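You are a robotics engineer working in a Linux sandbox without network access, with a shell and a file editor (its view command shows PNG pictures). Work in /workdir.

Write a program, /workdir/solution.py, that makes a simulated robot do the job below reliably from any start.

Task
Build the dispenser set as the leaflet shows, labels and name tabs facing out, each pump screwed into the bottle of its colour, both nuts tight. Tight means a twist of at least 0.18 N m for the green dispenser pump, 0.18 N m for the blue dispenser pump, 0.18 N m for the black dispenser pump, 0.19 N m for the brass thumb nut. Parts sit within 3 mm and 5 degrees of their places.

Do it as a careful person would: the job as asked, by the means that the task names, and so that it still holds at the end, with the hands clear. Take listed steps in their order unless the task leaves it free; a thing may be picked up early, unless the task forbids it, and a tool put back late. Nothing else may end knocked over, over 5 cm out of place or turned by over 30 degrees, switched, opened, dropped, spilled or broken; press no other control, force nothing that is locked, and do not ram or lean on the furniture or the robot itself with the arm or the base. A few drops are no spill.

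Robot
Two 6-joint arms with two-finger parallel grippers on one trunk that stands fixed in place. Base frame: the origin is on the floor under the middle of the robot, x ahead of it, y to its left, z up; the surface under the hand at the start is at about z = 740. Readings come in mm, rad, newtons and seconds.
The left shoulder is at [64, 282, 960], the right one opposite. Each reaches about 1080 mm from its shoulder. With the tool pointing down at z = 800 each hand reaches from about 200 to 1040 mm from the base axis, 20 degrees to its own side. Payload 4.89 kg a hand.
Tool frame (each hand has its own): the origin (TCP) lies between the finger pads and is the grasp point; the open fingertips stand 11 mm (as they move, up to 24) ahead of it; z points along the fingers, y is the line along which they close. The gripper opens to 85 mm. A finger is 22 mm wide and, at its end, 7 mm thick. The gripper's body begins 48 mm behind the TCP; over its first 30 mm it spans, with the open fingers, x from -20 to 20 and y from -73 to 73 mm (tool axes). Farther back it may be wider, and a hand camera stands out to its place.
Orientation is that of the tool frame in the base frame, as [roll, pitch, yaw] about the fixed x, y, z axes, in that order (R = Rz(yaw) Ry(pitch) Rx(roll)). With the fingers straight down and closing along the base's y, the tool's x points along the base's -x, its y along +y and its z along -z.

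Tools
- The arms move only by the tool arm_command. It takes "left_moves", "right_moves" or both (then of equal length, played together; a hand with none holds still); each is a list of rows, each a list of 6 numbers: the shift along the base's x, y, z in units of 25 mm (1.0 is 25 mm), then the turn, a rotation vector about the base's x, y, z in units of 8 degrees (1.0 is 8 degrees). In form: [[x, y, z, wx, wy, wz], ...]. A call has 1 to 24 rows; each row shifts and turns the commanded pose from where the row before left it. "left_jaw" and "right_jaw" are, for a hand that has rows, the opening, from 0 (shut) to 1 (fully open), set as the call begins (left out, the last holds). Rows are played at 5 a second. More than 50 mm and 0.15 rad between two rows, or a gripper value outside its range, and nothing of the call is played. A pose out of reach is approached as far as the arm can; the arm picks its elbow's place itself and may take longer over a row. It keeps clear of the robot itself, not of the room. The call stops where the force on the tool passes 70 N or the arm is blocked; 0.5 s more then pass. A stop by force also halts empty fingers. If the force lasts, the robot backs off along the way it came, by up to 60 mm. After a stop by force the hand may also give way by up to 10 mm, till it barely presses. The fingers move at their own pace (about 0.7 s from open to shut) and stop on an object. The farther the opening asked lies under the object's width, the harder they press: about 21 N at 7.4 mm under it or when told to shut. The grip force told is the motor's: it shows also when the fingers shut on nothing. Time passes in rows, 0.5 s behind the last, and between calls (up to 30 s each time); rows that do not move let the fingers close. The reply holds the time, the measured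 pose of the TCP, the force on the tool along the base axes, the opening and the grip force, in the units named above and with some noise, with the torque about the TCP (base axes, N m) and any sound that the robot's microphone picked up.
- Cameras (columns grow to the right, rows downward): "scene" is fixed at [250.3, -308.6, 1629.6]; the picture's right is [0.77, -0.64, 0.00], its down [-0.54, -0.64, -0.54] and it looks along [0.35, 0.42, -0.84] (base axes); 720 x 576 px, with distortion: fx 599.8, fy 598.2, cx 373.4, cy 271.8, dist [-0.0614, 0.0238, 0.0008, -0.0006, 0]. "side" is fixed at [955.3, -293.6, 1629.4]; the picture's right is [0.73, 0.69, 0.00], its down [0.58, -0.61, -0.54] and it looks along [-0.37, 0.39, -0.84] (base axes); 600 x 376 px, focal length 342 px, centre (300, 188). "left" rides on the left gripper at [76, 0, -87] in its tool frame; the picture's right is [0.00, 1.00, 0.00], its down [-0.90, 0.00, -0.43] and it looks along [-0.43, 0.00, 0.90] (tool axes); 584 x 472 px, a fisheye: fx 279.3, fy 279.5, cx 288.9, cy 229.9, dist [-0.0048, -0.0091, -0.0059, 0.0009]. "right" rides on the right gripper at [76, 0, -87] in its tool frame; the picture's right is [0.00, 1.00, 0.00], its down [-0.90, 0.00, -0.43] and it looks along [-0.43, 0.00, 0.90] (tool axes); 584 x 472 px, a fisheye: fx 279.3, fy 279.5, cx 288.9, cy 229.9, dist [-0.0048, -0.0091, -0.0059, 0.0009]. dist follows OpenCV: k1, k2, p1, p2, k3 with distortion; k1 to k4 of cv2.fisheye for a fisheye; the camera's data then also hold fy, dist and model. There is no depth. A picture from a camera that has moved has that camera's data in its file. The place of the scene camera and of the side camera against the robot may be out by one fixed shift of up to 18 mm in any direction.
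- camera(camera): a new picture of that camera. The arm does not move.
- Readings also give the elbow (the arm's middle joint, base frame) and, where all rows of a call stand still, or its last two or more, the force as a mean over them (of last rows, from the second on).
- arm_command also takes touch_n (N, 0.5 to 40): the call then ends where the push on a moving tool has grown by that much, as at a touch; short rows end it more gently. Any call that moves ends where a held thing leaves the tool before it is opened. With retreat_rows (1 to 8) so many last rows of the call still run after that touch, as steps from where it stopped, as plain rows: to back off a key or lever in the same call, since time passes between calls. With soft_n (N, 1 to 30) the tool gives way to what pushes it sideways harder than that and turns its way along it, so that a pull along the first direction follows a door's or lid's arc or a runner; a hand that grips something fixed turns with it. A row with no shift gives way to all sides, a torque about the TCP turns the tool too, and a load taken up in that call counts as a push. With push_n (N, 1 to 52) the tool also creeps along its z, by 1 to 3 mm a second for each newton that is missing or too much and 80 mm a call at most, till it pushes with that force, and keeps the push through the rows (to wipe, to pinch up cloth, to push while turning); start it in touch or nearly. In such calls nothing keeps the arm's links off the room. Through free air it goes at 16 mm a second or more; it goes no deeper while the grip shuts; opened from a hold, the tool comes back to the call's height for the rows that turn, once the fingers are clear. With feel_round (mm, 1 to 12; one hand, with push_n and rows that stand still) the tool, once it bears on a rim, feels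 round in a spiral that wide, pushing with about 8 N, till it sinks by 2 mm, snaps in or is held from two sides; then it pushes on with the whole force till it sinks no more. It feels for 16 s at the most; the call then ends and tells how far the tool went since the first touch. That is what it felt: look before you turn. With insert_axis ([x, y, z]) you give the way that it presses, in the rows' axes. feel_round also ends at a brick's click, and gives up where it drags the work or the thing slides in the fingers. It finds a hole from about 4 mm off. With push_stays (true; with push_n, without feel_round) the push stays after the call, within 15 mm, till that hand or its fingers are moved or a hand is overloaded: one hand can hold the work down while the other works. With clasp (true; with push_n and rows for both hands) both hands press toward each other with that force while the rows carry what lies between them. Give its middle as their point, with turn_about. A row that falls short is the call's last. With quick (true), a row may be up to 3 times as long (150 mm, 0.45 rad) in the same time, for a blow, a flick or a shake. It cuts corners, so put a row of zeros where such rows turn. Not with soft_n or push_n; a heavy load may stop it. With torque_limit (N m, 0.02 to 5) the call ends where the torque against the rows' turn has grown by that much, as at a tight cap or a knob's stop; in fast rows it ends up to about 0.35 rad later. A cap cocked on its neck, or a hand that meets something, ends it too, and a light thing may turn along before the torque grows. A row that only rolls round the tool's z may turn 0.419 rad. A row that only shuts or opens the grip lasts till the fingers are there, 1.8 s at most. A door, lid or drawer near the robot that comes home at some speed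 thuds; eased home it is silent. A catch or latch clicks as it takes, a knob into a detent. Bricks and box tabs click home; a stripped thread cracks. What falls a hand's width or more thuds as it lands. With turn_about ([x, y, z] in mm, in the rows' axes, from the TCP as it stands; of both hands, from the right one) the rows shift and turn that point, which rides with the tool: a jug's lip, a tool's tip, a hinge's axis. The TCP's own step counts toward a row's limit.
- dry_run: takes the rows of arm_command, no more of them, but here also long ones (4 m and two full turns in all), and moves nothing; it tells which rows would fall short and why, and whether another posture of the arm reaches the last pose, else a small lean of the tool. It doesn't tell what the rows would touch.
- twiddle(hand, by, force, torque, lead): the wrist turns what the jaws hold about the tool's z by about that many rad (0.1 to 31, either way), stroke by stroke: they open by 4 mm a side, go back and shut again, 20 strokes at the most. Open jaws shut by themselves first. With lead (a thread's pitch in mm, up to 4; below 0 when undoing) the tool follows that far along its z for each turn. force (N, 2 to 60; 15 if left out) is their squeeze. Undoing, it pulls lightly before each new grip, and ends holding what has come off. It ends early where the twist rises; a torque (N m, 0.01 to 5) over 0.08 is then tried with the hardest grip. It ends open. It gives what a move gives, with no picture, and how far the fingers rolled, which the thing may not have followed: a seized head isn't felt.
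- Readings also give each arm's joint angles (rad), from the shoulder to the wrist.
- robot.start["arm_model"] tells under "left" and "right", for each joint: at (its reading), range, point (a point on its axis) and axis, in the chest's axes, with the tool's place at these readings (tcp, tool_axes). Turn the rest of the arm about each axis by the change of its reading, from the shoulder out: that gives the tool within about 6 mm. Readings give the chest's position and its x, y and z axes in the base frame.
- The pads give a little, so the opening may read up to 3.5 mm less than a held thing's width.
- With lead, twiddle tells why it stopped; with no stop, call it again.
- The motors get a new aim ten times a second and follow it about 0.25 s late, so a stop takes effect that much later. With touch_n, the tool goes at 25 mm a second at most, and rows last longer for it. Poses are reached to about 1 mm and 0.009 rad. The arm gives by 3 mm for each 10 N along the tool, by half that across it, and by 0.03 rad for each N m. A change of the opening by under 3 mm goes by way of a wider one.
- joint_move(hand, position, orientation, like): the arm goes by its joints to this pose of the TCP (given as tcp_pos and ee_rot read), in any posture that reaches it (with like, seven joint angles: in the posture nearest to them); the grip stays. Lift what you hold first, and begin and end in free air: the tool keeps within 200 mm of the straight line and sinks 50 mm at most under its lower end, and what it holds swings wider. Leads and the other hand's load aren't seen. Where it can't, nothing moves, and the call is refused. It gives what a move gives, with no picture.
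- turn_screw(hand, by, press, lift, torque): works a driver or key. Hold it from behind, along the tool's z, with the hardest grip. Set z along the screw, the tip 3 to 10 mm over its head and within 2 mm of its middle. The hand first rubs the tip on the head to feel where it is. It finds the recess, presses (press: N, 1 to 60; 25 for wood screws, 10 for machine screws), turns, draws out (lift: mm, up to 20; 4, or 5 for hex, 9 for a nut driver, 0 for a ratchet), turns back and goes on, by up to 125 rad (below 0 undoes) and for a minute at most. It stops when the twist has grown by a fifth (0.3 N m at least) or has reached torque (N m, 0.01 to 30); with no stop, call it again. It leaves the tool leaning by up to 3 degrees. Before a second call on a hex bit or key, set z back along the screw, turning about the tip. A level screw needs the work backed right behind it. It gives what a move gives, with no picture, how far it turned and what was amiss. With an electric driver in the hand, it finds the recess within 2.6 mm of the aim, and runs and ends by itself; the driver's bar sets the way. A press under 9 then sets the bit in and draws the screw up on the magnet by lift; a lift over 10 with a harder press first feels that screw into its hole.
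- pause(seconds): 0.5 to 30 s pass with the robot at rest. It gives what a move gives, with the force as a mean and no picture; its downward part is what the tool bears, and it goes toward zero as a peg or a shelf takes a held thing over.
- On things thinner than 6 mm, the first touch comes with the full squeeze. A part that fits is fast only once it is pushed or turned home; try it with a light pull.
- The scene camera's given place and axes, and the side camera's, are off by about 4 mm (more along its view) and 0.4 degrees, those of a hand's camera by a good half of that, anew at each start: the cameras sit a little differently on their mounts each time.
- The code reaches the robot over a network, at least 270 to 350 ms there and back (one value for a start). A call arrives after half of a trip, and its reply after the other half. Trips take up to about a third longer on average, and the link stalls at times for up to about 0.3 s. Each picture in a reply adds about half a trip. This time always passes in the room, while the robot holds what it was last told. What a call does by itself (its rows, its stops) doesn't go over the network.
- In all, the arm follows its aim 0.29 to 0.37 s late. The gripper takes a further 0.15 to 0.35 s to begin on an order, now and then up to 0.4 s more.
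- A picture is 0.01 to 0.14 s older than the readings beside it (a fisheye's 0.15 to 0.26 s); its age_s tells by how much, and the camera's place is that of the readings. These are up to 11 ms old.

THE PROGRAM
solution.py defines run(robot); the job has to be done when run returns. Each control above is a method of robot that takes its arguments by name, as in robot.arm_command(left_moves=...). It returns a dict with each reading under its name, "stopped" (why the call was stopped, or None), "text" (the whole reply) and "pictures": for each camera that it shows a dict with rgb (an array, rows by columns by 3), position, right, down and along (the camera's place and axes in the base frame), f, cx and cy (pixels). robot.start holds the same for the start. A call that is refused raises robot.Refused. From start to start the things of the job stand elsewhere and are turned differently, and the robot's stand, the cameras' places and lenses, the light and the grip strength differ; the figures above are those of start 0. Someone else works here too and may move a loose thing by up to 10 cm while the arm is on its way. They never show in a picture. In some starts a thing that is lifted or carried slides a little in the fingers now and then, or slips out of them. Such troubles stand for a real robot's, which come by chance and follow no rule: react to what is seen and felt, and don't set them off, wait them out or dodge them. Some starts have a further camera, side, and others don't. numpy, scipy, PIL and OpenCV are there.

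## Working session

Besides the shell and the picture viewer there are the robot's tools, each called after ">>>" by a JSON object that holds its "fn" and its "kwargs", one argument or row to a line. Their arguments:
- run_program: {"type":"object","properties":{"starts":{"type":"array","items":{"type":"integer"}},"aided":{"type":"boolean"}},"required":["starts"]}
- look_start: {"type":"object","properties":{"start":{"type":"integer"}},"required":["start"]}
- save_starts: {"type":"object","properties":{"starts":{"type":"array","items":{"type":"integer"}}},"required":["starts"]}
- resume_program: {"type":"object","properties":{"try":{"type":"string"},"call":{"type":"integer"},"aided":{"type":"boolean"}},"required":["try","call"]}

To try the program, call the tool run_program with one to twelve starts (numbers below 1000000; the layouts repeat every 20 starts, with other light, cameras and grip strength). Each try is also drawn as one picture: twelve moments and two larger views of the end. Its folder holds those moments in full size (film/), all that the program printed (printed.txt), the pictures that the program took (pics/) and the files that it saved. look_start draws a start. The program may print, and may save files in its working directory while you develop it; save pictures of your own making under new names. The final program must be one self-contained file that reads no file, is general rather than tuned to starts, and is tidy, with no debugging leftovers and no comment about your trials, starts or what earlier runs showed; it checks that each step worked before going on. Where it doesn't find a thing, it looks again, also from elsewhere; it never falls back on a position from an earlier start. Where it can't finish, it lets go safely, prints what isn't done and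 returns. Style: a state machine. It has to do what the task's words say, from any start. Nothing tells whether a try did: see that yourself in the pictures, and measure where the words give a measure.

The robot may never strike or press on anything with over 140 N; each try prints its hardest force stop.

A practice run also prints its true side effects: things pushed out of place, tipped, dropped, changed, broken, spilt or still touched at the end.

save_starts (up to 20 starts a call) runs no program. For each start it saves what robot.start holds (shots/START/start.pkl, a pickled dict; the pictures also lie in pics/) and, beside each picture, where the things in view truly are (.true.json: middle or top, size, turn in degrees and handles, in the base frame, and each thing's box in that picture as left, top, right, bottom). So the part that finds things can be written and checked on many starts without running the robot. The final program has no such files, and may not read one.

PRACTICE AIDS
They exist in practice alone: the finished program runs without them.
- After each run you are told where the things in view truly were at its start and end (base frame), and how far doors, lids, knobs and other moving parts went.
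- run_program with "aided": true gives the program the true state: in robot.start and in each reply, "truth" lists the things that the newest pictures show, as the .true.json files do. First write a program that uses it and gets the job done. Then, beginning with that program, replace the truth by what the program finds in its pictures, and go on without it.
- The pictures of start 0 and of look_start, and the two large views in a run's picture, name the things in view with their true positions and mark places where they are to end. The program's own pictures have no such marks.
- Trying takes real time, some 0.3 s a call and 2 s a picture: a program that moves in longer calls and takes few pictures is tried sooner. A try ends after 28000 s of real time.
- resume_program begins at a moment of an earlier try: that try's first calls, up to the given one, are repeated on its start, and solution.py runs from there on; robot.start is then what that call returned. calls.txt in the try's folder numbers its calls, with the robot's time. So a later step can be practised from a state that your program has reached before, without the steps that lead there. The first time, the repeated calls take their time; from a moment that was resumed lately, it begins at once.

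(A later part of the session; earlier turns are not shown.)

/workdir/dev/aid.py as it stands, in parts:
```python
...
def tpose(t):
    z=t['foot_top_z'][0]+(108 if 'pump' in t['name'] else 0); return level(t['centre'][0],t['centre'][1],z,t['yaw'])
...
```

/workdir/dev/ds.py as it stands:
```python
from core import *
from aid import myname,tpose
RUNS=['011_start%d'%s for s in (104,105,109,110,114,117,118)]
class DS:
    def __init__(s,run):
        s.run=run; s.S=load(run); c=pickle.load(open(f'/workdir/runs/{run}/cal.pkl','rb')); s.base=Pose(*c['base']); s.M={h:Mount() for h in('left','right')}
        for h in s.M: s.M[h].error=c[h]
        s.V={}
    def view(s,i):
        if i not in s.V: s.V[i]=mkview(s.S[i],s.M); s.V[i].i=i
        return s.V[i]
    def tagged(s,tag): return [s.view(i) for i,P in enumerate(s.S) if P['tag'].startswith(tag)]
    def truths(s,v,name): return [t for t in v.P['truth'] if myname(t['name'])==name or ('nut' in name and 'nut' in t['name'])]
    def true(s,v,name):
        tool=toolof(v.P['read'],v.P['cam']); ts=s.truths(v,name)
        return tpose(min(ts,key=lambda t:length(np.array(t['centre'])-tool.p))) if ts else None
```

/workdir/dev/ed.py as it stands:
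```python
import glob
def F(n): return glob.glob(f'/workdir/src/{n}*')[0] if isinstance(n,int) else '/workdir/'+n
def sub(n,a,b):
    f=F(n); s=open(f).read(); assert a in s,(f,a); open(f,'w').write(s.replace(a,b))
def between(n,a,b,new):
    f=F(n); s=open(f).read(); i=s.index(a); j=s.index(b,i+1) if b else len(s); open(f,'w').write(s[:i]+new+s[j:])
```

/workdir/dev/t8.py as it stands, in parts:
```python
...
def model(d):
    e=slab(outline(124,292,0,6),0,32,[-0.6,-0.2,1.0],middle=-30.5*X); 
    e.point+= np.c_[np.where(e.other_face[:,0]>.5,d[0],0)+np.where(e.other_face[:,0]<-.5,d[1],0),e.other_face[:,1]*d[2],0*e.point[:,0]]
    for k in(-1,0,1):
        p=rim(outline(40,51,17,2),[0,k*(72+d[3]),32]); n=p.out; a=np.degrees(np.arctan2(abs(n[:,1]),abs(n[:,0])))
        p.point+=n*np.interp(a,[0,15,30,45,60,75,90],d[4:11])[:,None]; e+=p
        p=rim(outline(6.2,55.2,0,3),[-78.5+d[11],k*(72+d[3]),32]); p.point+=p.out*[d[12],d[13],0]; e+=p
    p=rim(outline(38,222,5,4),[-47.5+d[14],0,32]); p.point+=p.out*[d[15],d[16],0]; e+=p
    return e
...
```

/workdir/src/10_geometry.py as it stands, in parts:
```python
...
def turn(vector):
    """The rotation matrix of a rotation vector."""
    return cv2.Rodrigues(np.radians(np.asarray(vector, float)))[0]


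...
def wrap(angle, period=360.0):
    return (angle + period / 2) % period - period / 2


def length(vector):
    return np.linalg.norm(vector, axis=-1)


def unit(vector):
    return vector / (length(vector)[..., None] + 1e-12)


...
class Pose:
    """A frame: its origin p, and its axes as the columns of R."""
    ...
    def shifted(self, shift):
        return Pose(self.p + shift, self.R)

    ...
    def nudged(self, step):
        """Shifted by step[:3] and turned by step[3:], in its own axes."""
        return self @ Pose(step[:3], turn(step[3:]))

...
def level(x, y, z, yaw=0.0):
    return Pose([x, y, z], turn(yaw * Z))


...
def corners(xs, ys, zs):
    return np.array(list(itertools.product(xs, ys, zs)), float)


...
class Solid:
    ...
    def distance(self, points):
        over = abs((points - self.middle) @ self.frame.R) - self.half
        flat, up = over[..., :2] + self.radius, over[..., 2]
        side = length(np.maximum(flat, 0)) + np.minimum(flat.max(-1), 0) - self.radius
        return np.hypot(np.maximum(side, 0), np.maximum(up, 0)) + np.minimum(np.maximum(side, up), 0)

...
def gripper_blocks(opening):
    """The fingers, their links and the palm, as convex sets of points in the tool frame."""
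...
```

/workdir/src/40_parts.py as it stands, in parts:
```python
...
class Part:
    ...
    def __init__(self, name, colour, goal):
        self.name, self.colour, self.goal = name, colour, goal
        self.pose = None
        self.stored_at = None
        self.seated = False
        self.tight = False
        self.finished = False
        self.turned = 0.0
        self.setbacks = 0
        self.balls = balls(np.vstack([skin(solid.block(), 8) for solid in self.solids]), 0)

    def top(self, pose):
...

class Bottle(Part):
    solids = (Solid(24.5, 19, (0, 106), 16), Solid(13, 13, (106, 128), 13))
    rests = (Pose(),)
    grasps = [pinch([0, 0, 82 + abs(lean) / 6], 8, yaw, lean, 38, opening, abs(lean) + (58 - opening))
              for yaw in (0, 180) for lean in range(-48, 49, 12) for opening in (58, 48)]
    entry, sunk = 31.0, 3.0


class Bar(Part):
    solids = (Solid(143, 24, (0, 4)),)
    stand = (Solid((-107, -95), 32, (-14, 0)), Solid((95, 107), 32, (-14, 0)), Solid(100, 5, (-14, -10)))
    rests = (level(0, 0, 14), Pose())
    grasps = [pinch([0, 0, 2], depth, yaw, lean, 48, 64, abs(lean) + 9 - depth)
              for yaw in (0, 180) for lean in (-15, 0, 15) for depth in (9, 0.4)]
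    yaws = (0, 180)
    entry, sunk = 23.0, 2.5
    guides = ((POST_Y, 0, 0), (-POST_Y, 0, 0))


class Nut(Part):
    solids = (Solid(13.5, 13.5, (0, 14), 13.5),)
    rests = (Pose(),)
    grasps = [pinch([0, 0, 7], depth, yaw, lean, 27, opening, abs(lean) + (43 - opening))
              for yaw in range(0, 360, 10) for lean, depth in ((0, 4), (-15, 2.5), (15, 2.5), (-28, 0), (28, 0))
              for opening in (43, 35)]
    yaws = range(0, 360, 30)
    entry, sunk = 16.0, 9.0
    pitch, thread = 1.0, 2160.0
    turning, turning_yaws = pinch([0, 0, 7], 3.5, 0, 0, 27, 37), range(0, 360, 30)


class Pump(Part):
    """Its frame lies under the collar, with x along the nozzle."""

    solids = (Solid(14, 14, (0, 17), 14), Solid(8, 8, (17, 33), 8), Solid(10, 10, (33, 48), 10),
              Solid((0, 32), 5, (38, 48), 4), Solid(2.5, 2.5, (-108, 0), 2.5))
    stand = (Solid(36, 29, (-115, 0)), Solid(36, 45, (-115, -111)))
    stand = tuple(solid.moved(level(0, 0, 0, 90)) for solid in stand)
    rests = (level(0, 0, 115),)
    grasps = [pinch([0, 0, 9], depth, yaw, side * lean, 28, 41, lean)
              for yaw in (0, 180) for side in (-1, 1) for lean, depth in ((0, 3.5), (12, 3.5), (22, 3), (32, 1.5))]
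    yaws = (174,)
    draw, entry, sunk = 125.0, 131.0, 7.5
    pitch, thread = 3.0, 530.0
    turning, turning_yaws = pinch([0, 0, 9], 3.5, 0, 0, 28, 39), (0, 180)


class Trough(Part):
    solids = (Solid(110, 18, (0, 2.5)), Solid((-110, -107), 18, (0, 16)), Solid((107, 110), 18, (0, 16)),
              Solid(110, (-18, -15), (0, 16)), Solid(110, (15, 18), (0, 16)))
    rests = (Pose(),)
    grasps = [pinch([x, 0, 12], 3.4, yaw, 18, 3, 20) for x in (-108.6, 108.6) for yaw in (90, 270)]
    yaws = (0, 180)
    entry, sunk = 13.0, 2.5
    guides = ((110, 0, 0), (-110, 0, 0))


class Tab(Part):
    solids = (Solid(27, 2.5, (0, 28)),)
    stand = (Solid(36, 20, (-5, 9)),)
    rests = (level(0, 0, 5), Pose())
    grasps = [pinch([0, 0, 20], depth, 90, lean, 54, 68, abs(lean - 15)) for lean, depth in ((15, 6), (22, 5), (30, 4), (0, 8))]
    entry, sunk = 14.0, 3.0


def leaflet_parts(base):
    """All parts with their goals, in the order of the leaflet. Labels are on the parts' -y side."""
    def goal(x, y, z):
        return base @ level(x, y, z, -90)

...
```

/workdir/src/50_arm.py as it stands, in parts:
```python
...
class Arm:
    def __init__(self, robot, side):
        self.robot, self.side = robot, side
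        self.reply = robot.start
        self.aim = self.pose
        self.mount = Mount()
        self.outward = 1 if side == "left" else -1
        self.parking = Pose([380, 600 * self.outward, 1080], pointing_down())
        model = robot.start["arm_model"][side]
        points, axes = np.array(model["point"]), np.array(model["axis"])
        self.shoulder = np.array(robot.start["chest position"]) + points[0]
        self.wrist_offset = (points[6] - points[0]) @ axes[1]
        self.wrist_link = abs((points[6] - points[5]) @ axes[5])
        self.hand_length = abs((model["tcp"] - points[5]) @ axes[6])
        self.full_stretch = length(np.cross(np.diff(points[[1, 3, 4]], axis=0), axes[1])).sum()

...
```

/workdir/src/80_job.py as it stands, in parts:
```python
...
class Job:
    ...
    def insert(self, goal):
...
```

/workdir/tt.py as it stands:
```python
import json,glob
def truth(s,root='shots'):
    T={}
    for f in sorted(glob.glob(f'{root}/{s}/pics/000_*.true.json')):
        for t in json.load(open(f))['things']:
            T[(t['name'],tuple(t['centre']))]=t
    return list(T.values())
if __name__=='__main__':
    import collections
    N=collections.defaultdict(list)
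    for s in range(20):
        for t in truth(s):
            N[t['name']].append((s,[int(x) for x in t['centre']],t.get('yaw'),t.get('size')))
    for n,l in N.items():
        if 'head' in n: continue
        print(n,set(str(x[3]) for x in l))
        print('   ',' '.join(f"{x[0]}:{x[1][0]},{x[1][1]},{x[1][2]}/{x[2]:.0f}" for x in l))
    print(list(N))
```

```bash
cd /workdir && cp -r src /tmp/src_old && cat > src/20_vision.py <<'E'
# --------------------------------------------------------------------------
# Pictures, and fitting a part's edges to them
# --------------------------------------------------------------------------

# Weights of red, green and blue whose sum rises on the way off a thing of that colour.
TINTS = {"green": (1.2, -1.4, 0.4), "blue": (1.2, 0.0, -1.0), "brass": (-0.7, -0.3, 1.0), "wood": (-0.6, -0.2, 1.0),
         "black": (0.33, 0.33, 0.33), "shade": (0.33, 0.33, 0.33), "steel": (0.33, 0.33, 0.33)}


def is_coloured(rgb, colour):
    """Which of these balanced pixels may be of that colour. Steel mirrors any colour."""
    red, green, blue = np.moveaxis(rgb, -1, 0)
    if colour == "green":
        return green > 1.25 * np.maximum(red, blue) + 0.015
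    if colour == "blue":
        return (blue > 1.35 * red + 0.03) & (blue > green)
    if colour == "brass":
        return (blue < 0.42 * green - 0.02) & (green > 0.6 * red) & (green < red)
    if colour == "black":
        return (rgb.max(-1) < 0.36) & (np.maximum(green, blue) < 1.25 * red + 0.04) & (red < blue + 0.14)
    return np.ones(red.shape, bool)


class Mount:
    """How a hand camera sits against its stated place, as a step for Pose.nudged."""

    SPREAD = np.array([3.0, 3.0, 6.0, 0.4, 0.4, 0.4])

    def __init__(self):
        self.error = np.zeros(6)


class View:
    """A picture of a hand camera, balanced so that the table is grey."""

    def __init__(self, picture, mount, tool, opening):
        left, _, right = np.linalg.svd(np.array([picture[k] for k in ("right", "down", "along")]).T)
        self.stated = Pose(picture["position"], left @ right)
        self.mount, self.tool = mount, tool
        self.focal = np.array([picture["f"], picture.get("fy", picture["f"])])
        self.centre = np.array([picture["cx"], picture["cy"]])
        self.dist = np.array(picture["dist"][:4], float)
        self.rgb = picture["rgb"].astype(np.float32)
        self.clear = self._lens_circle()
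        self.hide(tool.at(block) for block in gripper_blocks(opening))
        self._balance()

    @property
    def pose(self):
        return self.stated.nudged(self.mount.error)

    def _lens_circle(self):
        rows, columns = np.indices(self.rgb.shape[:2])
        inside = np.hypot(columns - self.centre[0], rows - self.centre[1]) < 1.03 * self.focal[0]
        inside[:3] = inside[-3:] = inside[:, :3] = inside[:, -3:] = False
        return inside.astype(np.uint8)

    def _balance(self):
        pixels = self.rgb[::3, ::3][self.clear[::3, ::3] > 0] + 1
        grey = pixels.mean(1)
        bright = pixels[(grey >= np.median(grey)) & (grey <= np.percentile(grey, 97))]
        tint = np.log(bright / bright.mean(1, keepdims=True))
        cast = np.zeros(3)
        for width in (0.12, 0.08, 0.05, 0.03, 0.03):
            weight = np.exp(-0.5 * (length(tint - cast) / width) ** 2) + 1e-12
            cast = weight @ tint / weight.sum()
        self.rgb *= (np.exp(-cast) / np.percentile(grey, 80)).astype(np.float32)
        self.smooth = cv2.GaussianBlur(self.rgb, (0, 0), 0.7)

    def hide(self, blocks, margin=6):
        """Leave out what lies behind these convex sets of points."""
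        for block in blocks:
            first, second = np.triu_indices(len(block), 1)
            share = np.linspace(0, 1, 6)[:, None, None]
            points = (block[first] * share + block[second] * (1 - share)).reshape(-1, 3)
            hull = cv2.convexHull(np.rint(self.project(points)).astype(np.int32))
            cv2.fillConvexPoly(self.clear, hull, 0)
            cv2.polylines(self.clear, [hull], True, 0, 2 * margin)

    def project(self, points):
        pose = self.pose
        local = (points - pose.p) @ pose.R
        radius = np.hypot(local[..., 0], local[..., 1]) + 1e-9
        angle = np.minimum(np.arctan2(radius, local[..., 2]), 1.5)
        bent = angle * np.polyval([*self.dist[::-1], 1], angle * angle)
        return local[..., :2] * (bent / radius)[..., None] * self.focal + self.centre

    def sees(self, pixels):
        return sample(self.clear, pixels, cv2.INTER_NEAREST) > 0

    def gaps(self, points, colour):
        """How far each point lies, across the line of sight, from the nearest patch of that colour."""
        pixels = cv2.distanceTransform((~is_coloured(self.smooth, colour)).astype(np.uint8), cv2.DIST_L2, 3)
        return sample(pixels, self.project(points), cv2.INTER_NEAREST) * length(points - self.pose.p) / self.focal[0]


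def sample(image, pixels, how=cv2.INTER_LINEAR):
    """The image's values at an array of (column, row) places; zero outside of it."""
    flat = pixels.reshape(-1, 2)
    padded = np.zeros(((len(flat) // 512 + 1) * 512, 2), np.float32)
    padded[:len(flat)] = flat
    values = cv2.remap(image, padded.reshape(-1, 512, 2), None, how)
    return values.reshape(len(padded), -1)[:len(flat)].reshape(pixels.shape[:-1] + image.shape[2:])


class Edges:
    """Points along a part's edges, in its own frame.

    Each has the edge's direction (along), the way off the part (out), the normals of the faces beside
    it and the part's colour there. It shows where just one of those faces is seen; a print has only one.
    """

    FIELDS = ("point", "along", "out", "face", "other_face", "colour")

    def __init__(self, point, along, out, face, other_face, colour):
        self.point, self.along, self.out, self.face, self.other_face = (
            np.array(np.broadcast_to(value, np.shape(point)), float) for value in (point, along, out, face, other_face))
        self.colour = np.array(np.broadcast_to(colour, len(point)))
        self.tint = np.array([TINTS[name] for name in self.colour]).reshape(-1, 3)
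        self.signed = self.colour != "steel"

    def __add__(self, other):
        return Edges(*(np.concatenate([getattr(self, name), getattr(other, name)]) for name in self.FIELDS))

    def __getitem__(self, which):
        return Edges(*(getattr(self, name)[which] for name in self.FIELDS))

    def moved(self, pose):
        return Edges(pose.at(self.point), *(getattr(self, name) @ pose.R.T for name in self.FIELDS[1:-1]), self.colour)

    def showing(self, eye):
        """Which points show from the eye (or from each of several eyes), given in the part's frame."""
        sight = unit(eye[..., None, :] - self.point)
        first, second = (sight * self.face).sum(-1), (sight * self.other_face).sum(-1)
        return np.where(self.other_face.any(1), (first > 0) != (second > 0), first > 0.25)

    def across(self, eye):
        """The way off the part that is square to both the edge and the line of sight."""
        normal = unit(np.cross(self.along, eye[..., None, :] - self.point))
        return normal * np.sign((normal * self.out).sum(-1, keepdims=True))

    def painted(self, rgb):
        """Which of these pixels, of which there are some for each point, have the part's colour."""
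        result = np.zeros(rgb.shape[:-1], bool)
        for name in set(self.colour):
            result[self.colour == name] = is_coloured(rgb[self.colour == name], name)
        return result


class Match:
    """The edge in one view that lies nearest to each showing point of a part."""

    STEP = 0.5

    def __init__(self, edges, pose, view, reach):
        edges = edges[edges.showing(pose.inv().at(view.pose.p))]
        pixel = view.project(pose.at(edges.point))
        along = unit(view.project(pose.at(edges.point + 0.2 * edges.along)) - pixel)
        normal = along[:, ::-1] * [1, -1]
        outward = view.project(pose.at(edges.point + 0.2 * edges.out)) - pixel
        normal *= np.where((normal * outward).sum(1) < 0, -1, 1)[:, None]
        offset, strength = self._strongest(edges, view, pixel, along, normal, reach)
        target = pixel + offset[:, None] * normal
        seen = view.sees(pixel) & view.sees(target)
        found = seen & (strength > 0.035)
        self.view, self.showing, self.expected = view, len(pixel), int(seen.sum())
        self.point, self.target, self.normal = edges.point[found], target[found], normal[found]
        self.weight = np.minimum(strength[found] / 0.12, 1)

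    def _strongest(self, edges, view, pixel, along, normal, reach):
        offsets = np.arange(-reach - 3, reach + 1.6, self.STEP)
        line = pixel[:, None] + offsets[:, None] * normal[:, None]
        colour = sum(sample(view.rgb, line + side * along[:, None], cv2.INTER_CUBIC)
                     for side in (-1.5, -0.5, 0.5, 1.5)) / 4
        painted = edges.painted(colour)
        value, grey = (colour[:, 3:] * edges.tint[:, None]).sum(2), colour[:, 6:-3].mean(2)
        slope = value[:, 4:] + value[:, 3:-1] - value[:, 1:-3] - value[:, :-4]
        slope = np.where(edges.signed[:, None], slope, abs(slope)) / 1.5
        before, here, after = slope[:, :-2], slope[:, 1:-1], slope[:, 2:]
        peak = (here >= before) & (here > after) & (painted[:, :-9] | painted[:, 3:-6])
        strength, offsets = np.where(peak, here, 0) / (grey + 0.15), offsets[6:-3]
        merit = np.sqrt(np.clip(strength, 1e-9, 0.5)) * np.exp(-0.7 * (offsets / reach) ** 2)
        best = np.arange(len(pixel)), merit.argmax(1)
        fine = (after - before)[best] / (2 * np.maximum((2 * here - before - after)[best], 1e-6))
        return offsets[best[1]] + self.STEP * np.clip(fine, -0.5, 0.5), strength[best]

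    def misses(self, pose):
        return ((self.view.project(pose.at(self.point)) - self.target) * self.normal).sum(1)

    def hits(self, pose):
        return self.weight[abs(self.misses(pose)) < 1.2].sum()


class Fit:
    """A part's pose as fitted to its edges in some views, beginning at a guess.

    spread says how far the guess may be off (0 holds it fixed), as a step in the given frame or else
    in level axes at the part's origin. The mounts that are named are fitted along with it.
    quality is the share of the expected edge points that were found in their place, best_quality is
    that share in the two best views alone, and doubt is what is left of the spread.
    """

    def __init__(self, edges, guess, views, spread, reaches=(6, 4, 2.5, 2, 2), frame=None, mounts=()):
        self.frame, self.mounts = frame or Pose(guess.p), mounts
        self.guess = self.frame.inv() @ guess
        spread = np.concatenate([spread] + [mount.SPREAD for mount in mounts]).astype(float)
        state = np.concatenate([np.zeros(6)] + [mount.error for mount in mounts])
        free = np.flatnonzero(spread)
        prior = np.diag(spread[free] ** -2)
        for reach in reaches:
            self.matches = [Match(edges, self._take(state), view, reach) for view in views]
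            misses = self._misses(state)
            slopes = np.stack([(self._misses(state + 0.01 * np.eye(len(state))[i]) - misses) / 0.01
                               for i in free], 1)
            trust = np.concatenate([match.weight for match in self.matches])
            step = np.zeros(len(free))
            for width in reach * np.array([0.8, 0.5, 0.3, 0.25, 0.25]):
                weighted = slopes.T * trust / (1 + ((misses + slopes @ step) / width) ** 2)
                certainty = weighted @ slopes + prior
                step = -np.linalg.solve(certainty, weighted @ misses + prior @ state[free])
            state[free] += step
        self.pose = self._take(state)
        hits, expected, showing = np.array([(match.hits(self.pose), match.expected, match.showing)
                                            for match in self.matches]).T
        self.expected = expected.sum()
        self.quality = hits.sum() / max(self.expected, 12)
        self.best_quality = np.sort(hits / np.maximum(np.maximum(expected, 0.7 * showing), 12))[-2:].mean()
        doubt = np.zeros(len(state))
        doubt[free] = np.sqrt(np.diag(np.linalg.inv(certainty)))
        self.doubt = doubt[:6]

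    def _take(self, state):
        for index, mount in enumerate(self.mounts, 1):
            mount.error = state[6 * index:6 * index + 6].copy()
        return self.frame.nudged(state[:6]) @ self.guess

    def _misses(self, state):
        pose = self._take(state)
        return np.concatenate([match.misses(pose) for match in self.matches])


def contrast(edges, origins, axes, views, gap):
    """For a part at each of many origins: how well the colour steps across its edges (-1 to 1)."""
    total, count = np.zeros(len(origins)), np.zeros(len(origins))
    for view in views:
        shown = view.sees(view.project(origins + axes @ edges.point.mean(0)))
        eyes = (view.pose.p - origins[shown]) @ axes
        step = gap * edges.across(eyes)
        inner, outer = (view.project(origins[shown, None] + (edges.point + side * step) @ axes.T) for side in (-1, 1))
        showing = edges.showing(eyes)
        seen = showing & view.sees(inner) & view.sees(outer)
        inside, outside = sample(view.smooth, inner), sample(view.smooth, outer)
        rise = np.tanh((np.log((outside + 0.08) / (inside + 0.08)) * edges.tint).sum(2) / 0.3)
        rise = np.minimum(np.where(edges.signed, rise, abs(rise)), 0.3 + edges.painted(inside.swapaxes(0, 1)).T)
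        total[shown] += (rise * seen).sum(1)
        count[shown] += 0.6 * seen.sum(1) + 0.4 * showing.sum(1)
    return total / (count + 10)


def search(edges, origins, rest, yaws, views, gap, keep=1):
    """The poses that suit the views best, for a part in its rest at any of the origins and yaws."""
    found = []
    for yaw in yaws:
        pose = level(0, 0, 0, yaw) @ rest
        scores = np.concatenate([contrast(edges, some + pose.p, pose.R, views, gap)
                                 for some in np.array_split(origins, len(origins) // 1000 + 1)])
        found += [(scores[i], origins[i], pose) for i in np.argsort(-scores)[:8 * keep]]
    best = []
    for score, origin, pose in sorted(found, key=lambda entry: -entry[0]):
        if len(best) < keep and score > 0.1 and all(length(origin - other) > 5 * gap for other, _ in best):
            best.append((origin, pose))
    return [pose.shifted(origin) for origin, pose in best]


E
cat > src/30_shapes.py <<'E'
# --------------------------------------------------------------------------
# Shapes. An outline is a pair: points in the plane z = 0, and their outward normals.
# --------------------------------------------------------------------------

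NO_FACE = np.zeros(3)


def bearings(angles):
    angles = np.radians(angles)
    return np.c_[np.cos(angles), np.sin(angles), 0 * angles]


def oval(half_x, half_y, angles):
    """The outline of an ellipse, where its normals have these headings."""
    normals, size = bearings(angles), [half_x, half_y, 0]
    return unit(normals * size) * size, normals


def circle(radius, count):
    return oval(radius, radius, np.arange(count) * 360 / count)


def rectangle(half_x, half_y, spacing, radius=0.0):
    """The outline of a rectangle with rounded corners."""
    points, normals = [], []
    for quarter in range(4):
        half_out, half_side = np.roll([half_x, half_y], quarter)
        axes = turn(90 * quarter * Z)
        straight = half_side - radius
        count = int(np.ceil(2 * straight / spacing))
        for side in (np.arange(count) + 0.5) / count * 2 * straight - straight:
            points.append(axes @ [half_out, side, 0])
            normals.append(axes @ X)
        count = int(round(radius * np.pi / 2 / spacing))
        for normal in bearings((np.arange(count) + 0.5) / max(count, 1) * 90):
            points.append(axes @ ([half_out - radius, straight, 0] + radius * normal))
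            normals.append(axes @ normal)
    return np.array(points), np.array(normals)


def teardrop(radius, tip_x, tip_radius, droop):
    """The outline of a pump's head, which sinks a little towards its tip."""
    share = np.linspace(0.1, 0.95, 9)
    share = np.r_[np.zeros(13), share, np.ones(5), share]
    normals = bearings(np.r_[np.arange(90, 271, 15), [283] * 9, np.arange(-60, 61, 30), [77] * 9])
    radii = radius + share * (tip_radius - radius) + 2 * share * (1 - share)
    return normals * radii[:, None] + np.outer(share, tip_x * X) - np.outer(share ** 2, droop * Z), normals


def rim(outline, middle, colour):
    """The edge of an opening in a level face."""
    points, normals = outline
    return Edges(points + middle, np.cross(Z, normals), normals, Z, NO_FACE, colour)


def border(outline, z, out, colour):
    """The upper or lower edge of what is printed round an upright prism."""
    points, normals = outline
    return Edges(points + z * Z, np.cross(Z, normals), out, normals, NO_FACE, colour)


def slab(outline, bottom, top, colour):
    """The upper and lower edges of an upright prism, as far as they bound it in a view."""
    points, normals = outline
    lower, upper = (Edges(points + z * Z, np.cross(Z, normals), normals + 0.3 * face, face, normals, colour)
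                    for z, face in ((bottom, -Z), (top, Z)))
    return lower + upper


def flanks(outline, heights, colour):
    """The upright lines that bound a prism in a view."""
    normals = np.tile(bearings(np.arange(5, 360, 10)), (len(heights), 1))
    points = outline[0][(outline[0] @ normals.T).argmax(0)] + np.outer(np.repeat(heights, 36), Z)
    return Edges(points, Z, normals, normals @ turn(5 * Z), normals @ turn(-5 * Z), colour)


# The base's frame lies on the table under the middle pocket; the name tabs are on its -x side.
BASE_TOP = 32.0
POCKET_PITCH = 72.0
POST_Y = 128.0
TROUGH_X = -47.0
SLOT_X = -78.0


def base_edges(spacing):
    edges = slab(rectangle(61.9, 145.9, 2 * spacing), 0, BASE_TOP, "wood").moved(Pose(-30 * X))
    for y in (-POCKET_PITCH, 0, POCKET_PITCH):
        edges += rim(rectangle(19.85, 25.3, spacing, 16.3), [0, y, BASE_TOP], "shade")
        edges += rim(rectangle(3.1, 27.6, spacing), [SLOT_X, y, BASE_TOP], "shade")
    return edges


E
python3 - <<'E'
import sys; sys.path.insert(0,'dev')
from ed import *
sub(40,'''    entry, sunk = 31.0, 3.0
''','''    entry, sunk = 31.0, 3.0
    core, search_yaws = (0, 0, 84, 22), (0, 60, 120)

    def outer_edges(self):
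        band = oval(*self.BAND, np.arange(0, 360, 7.5))
        return (border(band, 88.3, Z, self.colour) + border(band, 79.8, -Z, self.colour)
                + flanks(band, (81, 84, 87), self.colour))
''')
sub(40,'''class Bottle(Part):
''','''class Bottle(Part):
    BAND = (24.8, 19.6)
''')
sub(40,'''(-POST_Y, 0, 0))
''','''(-POST_Y, 0, 0))
    core, search_yaws = (0, 0, 2, 0), range(0, 180, 6)

    def outer_edges(self):
        edges = slab(rectangle(142.8, 23.7, 7), 0, 4, self.colour)
        points, normals = circle(16.8, 23)
        for x in (-POCKET_PITCH, 0, POCKET_PITCH):
            edges += slab((points + x * X, -normals), 0, 4, self.colour)
        return edges
''')
sub(40,'''27, 37), range(0, 360, 30)
''','''27, 37), range(0, 360, 30)
    core, search_yaws = (0, 0, 10, 5), (0,)

    def outer_edges(self):
        return slab(circle(12.8, 36), 3.9, 13.8, self.colour) + flanks(circle(12.8, 72), (6, 9, 12), self.colour)
''')
sub(40,'''28, 39), (0, 180)
''','''28, 39), (0, 180)
    core, search_yaws = (0, 0, 8, 9), range(0, 360, 20)

    def outer_edges(self):
        return (slab(circle(13.6, 36), 1.6, 15.2, self.colour) + flanks(circle(13.6, 72), (4, 8, 12), self.colour)
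                + slab(teardrop(8.9, 26.5, 3.1, 2), 43.5, 46.7, self.colour))
''')
sub(40,'''(-110, 0, 0))
''','''(-110, 0, 0))
    core, search_yaws = (0, 0, 8, 16), range(0, 180, 6)

    def outer_edges(self):
        return slab(rectangle(109.7, 17.7, 4), 0.6, 14.9, self.colour)
''')
sub(40,'''    entry, sunk = 14.0, 3.0
''','''    entry, sunk = 14.0, 3.0
    core, search_yaws = (0, 0, 19, 5), range(0, 180, 12)

    def outer_edges(self):
        return (slab(rectangle(26.6, 2.55, 3), 8, 27.3, self.colour)
                + flanks((corners((-26.6, 26.6), (-2.5, 2.5), [0]), None), (13, 16, 19, 22, 25), self.colour))
''')
sub(40,'''        self.setbacks = 0
''','''        self.setbacks = 0
        self.edges = self.outer_edges()
''')
E
cat > dev/f1.py <<'E'
from ds import *
def sightings(part,views,base,step):
    places=base.at(corners(np.arange(-350,170,step),np.arange(-480,420,step),[0]))
    out=[];n=[]
    for rest in part.rests[:1]:
        cores=places+rest.at(part.core[:3])
        seen=np.array([v.sees(v.project(cores))&(length(cores-v.pose.p)<480) for v in views])
        near=seen&np.array([v.gaps(cores,part.colour)<=part.core[3] for v in views])
        ok=(near.sum(0)>=2)&(near.sum(0)>0.45*seen.sum(0)); n.append(int(ok.sum()))
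        for g in search(part.edges[::3 if step<5 else 5],places[ok],rest,part.search_yaws,views,0.6*step,4):
            vs=[v for v in views if length(v.pose.p-g.p)<520]
            if vs: out.append(Fit(part.edges,g,vs,[4,4,0,0,0,10*(len(part.search_yaws)>1)],(5,3,2,2)))
    return sorted(out,key=lambda f:-f.best_quality),n
if __name__=='__main__':
  for r in RUNS[:int(sys.argv[1])]:
    D=DS(r); vs=[D.view(i) for i in (2,3,4,5,11,12,13,14)]; print(r)
    for p in leaflet_parts(D.base):
        if p.name=='right nut': continue
        t0=time.time(); fs,n=sightings(p,vs,D.base,7 if isinstance(p,(Bar,Trough)) else 4)
        Ts=[tpose(t) for v in vs for t in D.truths(v,p.name)]
        def e(f):
            T=min(Ts,key=lambda T:length(T.p-f.pose.p)); return f"{f.best_quality:.2f}/{f.quality:.2f}:{length(T.p-f.pose.p):.1f},{wrap(T.yaw-f.pose.yaw,180):.0f}"
        print(f'  {p.name:15}',n,f'{time.time()-t0:.1f}s',*map(e,fs))
E
python3 dev/f1.py 2
```

```text
011_start104
  black bottle    [11486] 4.2s 0.83/0.77:1.5,8 0.30/0.21:445.3,-86 0.27/0.23:817.9,-83 0.00/0.00:835.7,-22
  blue bottle     [1551] 0.9s 0.82/0.82:1.4,3 0.81/0.79:1.4,4 0.70/0.64:5.9,47 0.68/0.65:5.9,-47
  green bottle    [1354] 1.1s 0.82/0.82:0.7,1 0.62/0.47:7.4,70 0.61/0.34:7.1,73 0.53/0.30:4.4,-27
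  locking bar     [8599] 44.5s 0.94/0.92:0.9,0 0.75/0.65:71.6,0 0.42/0.34:109.0,13 0.31/0.28:101.6,15
  left nut        [572] 0.3s 1.00/1.00:0.3,2 0.99/0.90:0.7,-64 0.61/0.53:1.9,-64 0.17/0.12:358.6,-64
  black pump      [3229] 7.8s 0.91/0.89:0.4,0 0.29/0.27:7.9,-12 0.24/0.24:289.1,-10 0.18/0.22:223.3,66
  blue pump       [304] 0.8s 0.93/0.87:0.4,-0 0.25/0.23:21.7,25 0.22/0.19:18.3,-37 0.21/0.18:11.5,-15
  green pump      [256] 0.7s 0.77/0.85:0.8,-1 0.15/0.20:13.0,-15 0.13/0.12:19.4,-71 0.12/0.13:8.6,-25
  drip trough     [1717] 5.9s 1.00/0.98:0.5,0 0.90/0.85:17.2,0 0.66/0.65:57.2,0 0.58/0.56:76.6,0
  black name tab  [1722] 5.0s 0.95/0.76:200.2,19 0.94/0.76:230.8,19 0.91/0.74:293.0,19 0.83/0.69:171.8,19
  blue name tab   [117] 0.6s 0.99/0.93:0.4,-0 0.73/0.62:10.1,-0 0.71/0.61:8.6,-0 0.52/0.45:21.6,-0
  green name tab  [127] 0.7s 0.83/0.70:0.6,-0 0.51/0.38:13.9,-0 0.50/0.41:12.4,-0 0.36/0.29:26.8,0
011_start105
  black bottle    [11938] 5.6s 0.83/0.81:0.6,-0 0.60/0.39:6.8,-55 0.32/0.24:244.9,20 0.00/0.00:679.3,-49
  blue bottle     [1057] 0.6s 0.84/0.84:0.8,-9 0.74/0.72:3.4,-29 0.60/0.52:8.6,87 0.58/0.47:8.4,77
  green bottle    [1312] 0.6s 0.87/0.83:0.9,-0 0.76/0.59:6.4,51 0.69/0.60:5.6,-49 0.15/0.21:598.1,9
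  locking bar     [8544] 40.9s 0.94/0.92:1.1,0 0.73/0.65:71.1,0 0.46/0.43:160.1,-1 0.41/0.40:139.8,3
  left nut        [612] 0.3s 1.00/0.95:1.2,53 1.00/0.84:0.8,-64 0.22/0.16:311.6,-64 0.18/0.08:354.6,53
  black pump      [3848] 10.1s 0.84/0.87:0.6,-0 0.37/0.33:16.1,16 0.25/0.31:12.9,8 0.23/0.25:359.2,-11
  blue pump       [225] 0.7s 0.88/0.86:0.9,1 0.28/0.22:13.6,15 0.25/0.23:20.5,18 0.22/0.19:20.6,-59
  green pump      [334] 1.1s 0.87/0.88:0.6,-0 0.83/0.82:0.5,-2 0.29/0.21:19.7,-57 0.28/0.24:11.1,-16
  drip trough     [1929] 7.7s 1.00/1.00:1.1,-0 0.81/0.79:23.2,-0 0.80/0.72:24.8,-0 0.73/0.71:53.5,-0
  black name tab  [1945] 6.0s 0.95/0.61:125.1,3 0.94/0.64:121.0,3 0.93/0.67:156.8,3 0.92/0.62:135.9,3
  blue name tab   [78] 0.5s 1.00/0.88:0.6,0 0.83/0.77:0.6,0 0.57/0.50:13.4,0 0.52/0.44:19.5,0
  green name tab  [71] 0.5s 0.96/0.80:0.5,0 0.96/0.80:0.6,0 0.54/0.41:19.8,1 0.53/0.43:14.8,-0
```

```bash
cd /workdir && python3 - <<'E'
import sys; sys.path.insert(0,'dev')
from ed import *
between(20,'    def showing(self, eye):','    def painted(','''    def showing(self, eye):
        """Which points show from the eye (or from each of several eyes), given in the part's frame."""
        first, second = (eye @ face.T - (self.point * face).sum(1) for face in (self.face, self.other_face))
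        steep = first > 0.22 * length(eye - self.point.mean(0))[..., None]
        return np.where(self.other_face.any(1), (first > 0) != (second > 0), steep)

''')
between(20,'    def painted(','class Match','''    def painted(self, rgb, which=slice(None)):
        """Which of these pixels, taken at some of the points, have the part's colour."""
        result = np.zeros(rgb.shape[:-1], bool)
        for name in set(self.colour):
            rows = (self.colour == name)[which]
            result[rows] = is_coloured(rgb[rows], name)
        return result


''')
between(20,'def contrast(','def search','''def contrast(edges, origins, views, gap):
    """For the edges shifted to each of many origins: how well the colour steps across them (-1 to 1)."""
    total, count = np.zeros(len(origins)), np.zeros(len(origins))
    for view in views:
        shown = np.flatnonzero(view.shows(origins + edges.point.mean(0)))
        place, which = np.nonzero(edges.showing(view.pose.p - origins[shown]))
        points = origins[shown[place]] + edges.point[which]
        across = unit(np.cross(edges.along[which], view.pose.p - points))
        across *= gap * np.sign(dot(across, edges.out[which]))[:, None]
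        inner, outer = view.project(points - across), view.project(points + across)
        seen = view.sees(inner) & view.sees(outer)
        inside, outside = sample(view.smooth, inner), sample(view.smooth, outer)
        rise = np.tanh(dot(np.log((outside + 0.08) / (inside + 0.08)), edges.tint[which]) / 0.3)
        rise = np.minimum(np.where(edges.signed[which], rise, abs(rise)), 0.3 + edges.painted(inside, which))
        total += np.bincount(shown[place], rise * seen, len(origins))
        count += np.bincount(shown[place], 0.4 + 0.6 * seen, len(origins))
    return total / (count + 10)


''')
between(20,'def search(',None,'''def search(edges, origins, rest, yaws, views, gap, keep=1):
    """The poses that suit the views best, for a part in its rest at any of the origins and yaws."""
    found = []
    for yaw in yaws:
        pose = level(0, 0, 0, yaw) @ rest
        scores = contrast(edges.moved(pose), origins, views, gap)
        found += [(scores[i], origins[i], pose) for i in np.argsort(-scores)[:20 * keep]]
    best = []
    for score, origin, pose in sorted(found, key=lambda entry: -entry[0]):
        if len(best) < keep and score > 0.1 and all(length(origin - other) > 7 * gap for other, _ in best):
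            best.append((origin, pose))
    return [pose.shifted(origin) for origin, pose in best]


''')
sub(20,'''    def gaps(self''','''    def shows(self, points):
        """Which points are in the picture, and near enough to make out a part."""
        return self.sees(self.project(points)) & (length(points - self.pose.p) < self.RANGE)

    def gaps(self''')
sub(20,'''so that the table is grey."""
''','''so that the table is grey."""

    RANGE = 480.0
''')
sub(10,'''def length(vector):
    return np.linalg.norm(vector, axis=-1)
''','''def dot(first, second):
    return np.einsum("...i,...i", first, second)


def length(vector):
    return np.sqrt(dot(vector, vector))
''')
sub('dev/f1.py','''        for g in search''','''        if isinstance(part,Bar): ok=np.argsort(-contrast(rim(circle(16.8,12),rest.at(4*Z),'steel'),places,views,4))[:150]
        for g in search''')
sub('dev/f1.py',"    out=[];n=[]","""    out=[];n=[]
    for q in known:
        for s in q.solids: places=places[s.moved(q.pose).distance(places+part.rests[0].at(part.core[:3])*0+8*Z)>12]""")
sub('dev/f1.py',"base,step):","base,step,known):")
sub('dev/f1.py',"else 4)\n","else 4,known); p.pose=fs[0].pose; known.append(p)\n")
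sub('dev/f1.py',"; print(r)","; print(r); known=[]")
sub('dev/f1.py',"*map(e,fs))","*map(e,fs[:3]),end='' if len(known)%2 else '\\n')")
E
python3 dev/f1.py 7; python3 tt.py | grep -A1 "green name" | cut -c1-700
```

```text
011_start104
  black bottle    [11486] 1.3s 0.81/0.76:1.4,7 0.35/0.27:629.3,37 0.30/0.28:612.5,-85  blue bottle     [1551] 0.4s 0.83/0.81:1.3,1 0.68/0.65:5.9,-47 0.17/0.18:387.1,3
  green bottle    [1354] 0.3s 0.82/0.81:0.7,0 0.36/0.26:500.4,12 0.24/0.21:431.1,13  locking bar     [8360] 0.8s 0.94/0.92:0.9,0 0.75/0.65:71.6,0 0.70/0.59:72.2,0
  left nut        [466] 0.2s 1.00/1.00:0.3,2 0.99/0.90:0.7,-64 0.18/0.13:358.4,-64  black pump      [2982] 2.7s 0.91/0.89:0.4,0 0.36/0.31:18.4,19 0.24/0.24:289.1,-10
  blue pump       [304] 0.6s 0.93/0.87:0.4,-0 0.27/0.24:21.4,25 0.23/0.17:20.9,77  green pump      [256] 0.6s 0.77/0.85:0.8,-1 0.20/0.22:21.9,-50 0.20/0.19:17.7,18
  drip trough     [1342] 2.7s 1.00/0.98:0.5,0 0.67/0.58:50.1,0 0.66/0.65:57.2,0  black name tab  [837] 1.0s 0.68/0.58:0.8,0 0.57/0.45:498.7,9 0.47/0.40:519.5,9
  blue name tab   [117] 0.5s 0.99/0.93:0.4,-0 0.59/0.53:16.7,-0 0.57/0.48:19.7,-0  green name tab  [124] 0.5s 0.83/0.70:0.6,-0 0.45/0.36:16.6,-0 0.35/0.26:26.3,1
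011_start105
  black bottle    [11938] 1.3s 0.82/0.80:0.6,-0 0.35/0.25:722.5,10 0.32/0.24:243.3,10  blue bottle     [1057] 0.3s 0.86/0.84:1.0,4 0.55/0.43:9.1,83 0.17/0.18:357.8,86
  green bottle    [1312] 0.3s 0.87/0.83:0.9,0 0.74/0.56:7.1,57 0.19/0.13:578.0,-2  locking bar     [8307] 0.8s 0.95/0.93:1.1,0 0.75/0.68:72.8,-0 0.73/0.65:71.1,0
  left nut        [535] 0.3s 1.00/0.95:1.2,53 1.00/0.84:0.8,-64 0.24/0.12:324.5,-64  black pump      [3577] 3.3s 0.78/0.81:0.6,-17 0.23/0.25:359.2,-11 0.22/0.26:24.3,-48
  blue pump       [225] 0.5s 0.88/0.86:0.9,1 0.26/0.24:19.3,18 0.22/0.19:20.6,-59  green pump      [320] 0.6s 0.87/0.88:0.6,-0 0.33/0.22:18.2,-45 0.29/0.30:22.2,26
  drip trough     [1512] 2.7s 1.00/1.00:1.1,-0 0.80/0.72:25.6,-0 0.77/0.77:36.9,-0  black name tab  [902] 0.9s 0.95/0.69:0.5,-0 0.69/0.69:566.6,-1 0.60/0.60:578.6,-0
  blue name tab   [78] 0.4s 1.00/0.88:0.6,0 0.52/0.44:19.5,0 0.42/0.38:25.2,0  green name tab  [71] 0.5s 0.96/0.80:0.5,0 0.54/0.41:19.8,1 0.46/0.38:21.0,-0
011_start109
  black bottle    [11597] 1.3s 0.86/0.84:0.6,-1 0.26/0.26:235.1,-68 0.24/0.25:328.6,52  blue bottle     [1629] 0.4s 0.82/0.77:0.6,0 0.23/0.18:251.8,-54 0.23/0.23:260.0,9
  green bottle    [1796] 0.4s 0.85/0.84:0.6,-2 0.25/0.26:175.5,-1 0.15/0.15:154.8,-64  locking bar     [8414] 1.0s 0.96/0.95:0.2,-0 0.80/0.70:71.7,-0 0.75/0.67:72.0,-0
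  left nut        [752] 0.3s 1.00/0.82:1.0,-3 1.00/0.73:0.5,78 0.29/0.19:265.5,-3  black pump      [3720] 3.6s 0.95/0.89:0.6,-1 0.30/0.24:19.5,17 0.17/0.22:236.9,-15
  blue pump       [284] 0.7s 0.92/0.87:0.7,-1 0.22/0.21:21.9,27 0.20/0.17:16.7,-6  green pump      [376] 0.7s 0.95/0.89:0.7,-1 0.27/0.21:22.2,27 0.17/0.16:18.2,-50
  drip trough     [1306] 2.4s 1.00/1.00:0.7,-0 0.70/0.66:42.4,-0 0.59/0.51:74.9,-0  black name tab  [727] 0.9s 0.96/0.60:0.2,0 0.50/0.32:17.9,-0 0.43/0.34:567.5,-8
  blue name tab   [123] 0.5s 0.98/0.84:0.4,0 0.56/0.45:15.5,-0 0.48/0.42:20.9,1  green name tab  [64] 0.4s 0.99/0.86:0.5,0 0.61/0.49:17.1,1 0.57/0.48:19.4,0
011_start110
  black bottle    [10189] 1.1s 0.81/0.79:0.4,1 0.30/0.41:317.7,-51 0.28/0.20:454.5,13  blue bottle     [1371] 0.3s 0.86/0.85:0.3,-1 0.71/0.70:5.5,-49 0.19/0.19:174.9,-66
  green bottle    [1108] 0.2s 0.82/0.80:1.2,-8 0.71/0.62:7.8,77 0.26/0.26:300.0,37  locking bar     [8320] 0.7s 0.98/0.92:0.8,-0 0.67/0.63:71.6,-0 0.52/0.42:234.9,1
  left nut        [344] 0.2s 1.00/0.94:0.6,-11 1.00/1.00:0.7,21 0.18/0.13:469.3,21  black pump      [2605] 1.9s 0.94/0.94:1.6,-0 0.25/0.20:755.7,-30 0.23/0.21:348.2,-9
  blue pump       [272] 0.4s 0.89/0.87:1.4,0 0.22/0.18:19.2,-57 0.22/0.18:20.4,11  green pump      [159] 0.3s 0.67/0.85:1.6,10 0.17/0.20:19.9,-64 0.14/0.20:19.0,68
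  drip trough     [1282] 1.8s 1.00/0.99:1.1,0 0.70/0.65:43.1,0 0.69/0.64:48.8,0  black name tab  [490] 0.7s 0.98/0.60:0.2,1 0.47/0.38:449.3,-88 0.46/0.32:435.8,-88
  blue name tab   [87] 0.4s 0.99/0.89:0.3,0 0.50/0.41:21.8,-0 0.40/0.36:27.3,0  green name tab  [86] 0.4s 0.92/0.83:0.6,0 0.54/0.46:17.8,0 0.51/0.43:17.3,-0
011_start114
  black bottle    [9690] 1.0s 0.77/0.76:1.0,-2 0.47/0.34:358.8,-64 0.31/0.24:292.6,63  blue bottle     [1307] 0.3s 0.83/0.80:1.1,2 0.18/0.18:493.5,51 0.16/0.14:475.6,-10
  green bottle    [926] 0.2s 0.79/0.75:1.6,-6 0.56/0.55:6.9,-65 0.53/0.44:6.5,56  locking bar     [8386] 0.7s 0.97/0.93:0.9,0 0.70/0.63:71.1,0 0.69/0.63:72.6,0
  left nut        [320] 0.2s 1.00/0.74:1.5,-87 0.98/0.81:1.1,18 0.15/0.07:503.5,18  black pump      [2934] 2.0s 0.90/0.86:1.0,0 0.25/0.28:395.2,27 0.20/0.20:327.2,22
  blue pump       [256] 0.4s 0.92/0.86:0.9,-0 0.26/0.22:20.4,21 0.26/0.18:21.2,26  green pump      [190] 0.4s 0.93/0.93:0.9,0 0.22/0.24:20.5,-14 0.14/0.13:18.8,45
  drip trough     [1049] 1.6s 1.00/0.99:0.8,0 0.62/0.53:64.1,0 0.61/0.56:68.6,0  black name tab  [565] 0.7s 0.83/0.58:0.5,-0 0.48/0.39:378.8,87 0.47/0.32:363.4,86
  blue name tab   [101] 0.4s 0.99/0.88:0.6,-0 0.62/0.47:16.6,-0 0.56/0.45:23.9,-0  green name tab  [78] 0.4s 0.91/0.80:0.7,0 0.49/0.40:18.1,0 0.46/0.38:20.9,-0
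011_start117
  black bottle    [11294] 0.8s 0.83/0.82:0.5,-2 0.30/0.26:595.0,-22 0.23/0.20:602.7,-21  blue bottle     [2238] 0.3s 0.84/0.83:1.1,0 0.64/0.52:8.2,-74 0.17/0.19:330.6,-69
  green bottle    [1797] 0.3s 0.82/0.76:0.4,-2 0.15/0.19:569.0,70 0.15/0.10:691.5,10  locking bar     [8378] 0.6s 0.90/0.88:0.2,0 0.70/0.64:71.8,0 0.66/0.57:72.0,1
  left nut        [345] 0.2s 0.83/0.57:0.4,-63 0.82/0.48:1.0,33 0.11/0.11:219.8,-63  black pump      [2823] 2.1s 0.90/0.89:0.6,-0 0.22/0.16:664.4,73 0.12/0.18:167.7,-3
  blue pump       [343] 0.7s 0.88/0.85:0.3,-1 0.22/0.17:20.3,17 0.18/0.16:25.4,28  green pump      [277] 0.6s 0.93/0.89:0.8,-1 0.23/0.23:19.6,-18 0.20/0.18:21.3,-53
  drip trough     [1463] 2.3s 1.00/0.99:0.2,0 0.74/0.70:36.4,0 0.67/0.66:51.3,0  black name tab  [875] 0.9s 0.99/0.74:0.2,0 0.52/0.37:481.7,-7 0.50/0.40:19.6,2
  blue name tab   [106] 0.4s 1.00/0.99:0.2,-0 0.51/0.50:19.4,-0 0.47/0.46:22.0,0  green name tab  [94] 0.4s 1.00/0.92:0.3,-0 0.54/0.50:18.7,1 0.50/0.44:17.6,-1
011_start118
  black bottle    [11682] 1.2s 0.83/0.82:1.1,4 0.25/0.28:526.9,30 0.18/0.15:503.8,-81  blue bottle     [1370] 0.3s 0.83/0.74:0.7,1 0.56/0.53:6.9,-59 0.25/0.18:388.2,-61
  green bottle    [1273] 0.3s 0.86/0.84:0.7,-0 0.29/0.19:517.6,-82 0.19/0.12:350.9,-21  locking bar     [8401] 0.8s 0.96/0.93:0.8,0 0.79/0.69:71.2,0 0.68/0.61:72.6,0
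  left nut        [563] 0.2s 0.96/0.64:0.7,2 0.94/0.82:0.6,-1 0.20/0.14:444.0,-1  black pump      [2873] 1.8s 0.92/0.89:0.8,-0 0.24/0.19:721.6,-26 0.18/0.18:336.8,16
  blue pump       [246] 0.5s 0.90/0.80:0.8,-1 0.24/0.23:22.2,28 0.21/0.17:19.9,3  green pump      [247] 0.3s 0.87/0.84:0.7,-0 0.22/0.20:19.6,-17 0.19/0.19:18.8,-36
  drip trough     [1370] 1.5s 1.00/0.99:0.6,0 0.74/0.69:35.1,0 0.72/0.70:34.4,0  black name tab  [562] 0.6s 0.97/0.77:0.6,0 0.58/0.50:15.9,1 0.37/0.34:487.0,-11
  blue name tab   [90] 0.3s 1.00/0.96:0.9,0 0.48/0.44:23.0,-1 0.41/0.40:26.3,1  green name tab  [113] 0.3s 0.98/0.87:0.9,1 0.59/0.46:18.9,1 0.57/0.51:18.7,2
green name tab {'[54.0, 5.0, 28.0]'}
    0:676,258,759/-113 1:501,218,759/-104 2:543,217,759/-90 3:575,301,759/-86 4:546,351,759/-76 5:485,265,759/-90 6:707,212,759/-92 7:557,123,759/-95 8:698,193,759/-96 9:395,252,759/-95 10:523,296,759/-88 11:393,186,759/-81 12:656,161,759/-97 13:527,273,759/-82 14:464,79,759/-94 15:556,219,759/-64 16:548,240,759/-96 17:675,305,759/-103 18:548,360,759/-104 19:532,173,759/-80
--
['body wash bottle', 'green name tab', 'conditioner bottle', 'blue name tab', 'lotion bottle', 'black name tab', 'locking bar', 'drip trough', 'green dispenser pump', 'blue dispenser pump', 'black dispenser pump', 'brass thumb nut', 'blue dispenser pump head', 'black dispenser pump head', 'green dispenser pump head', 'tab block']
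```

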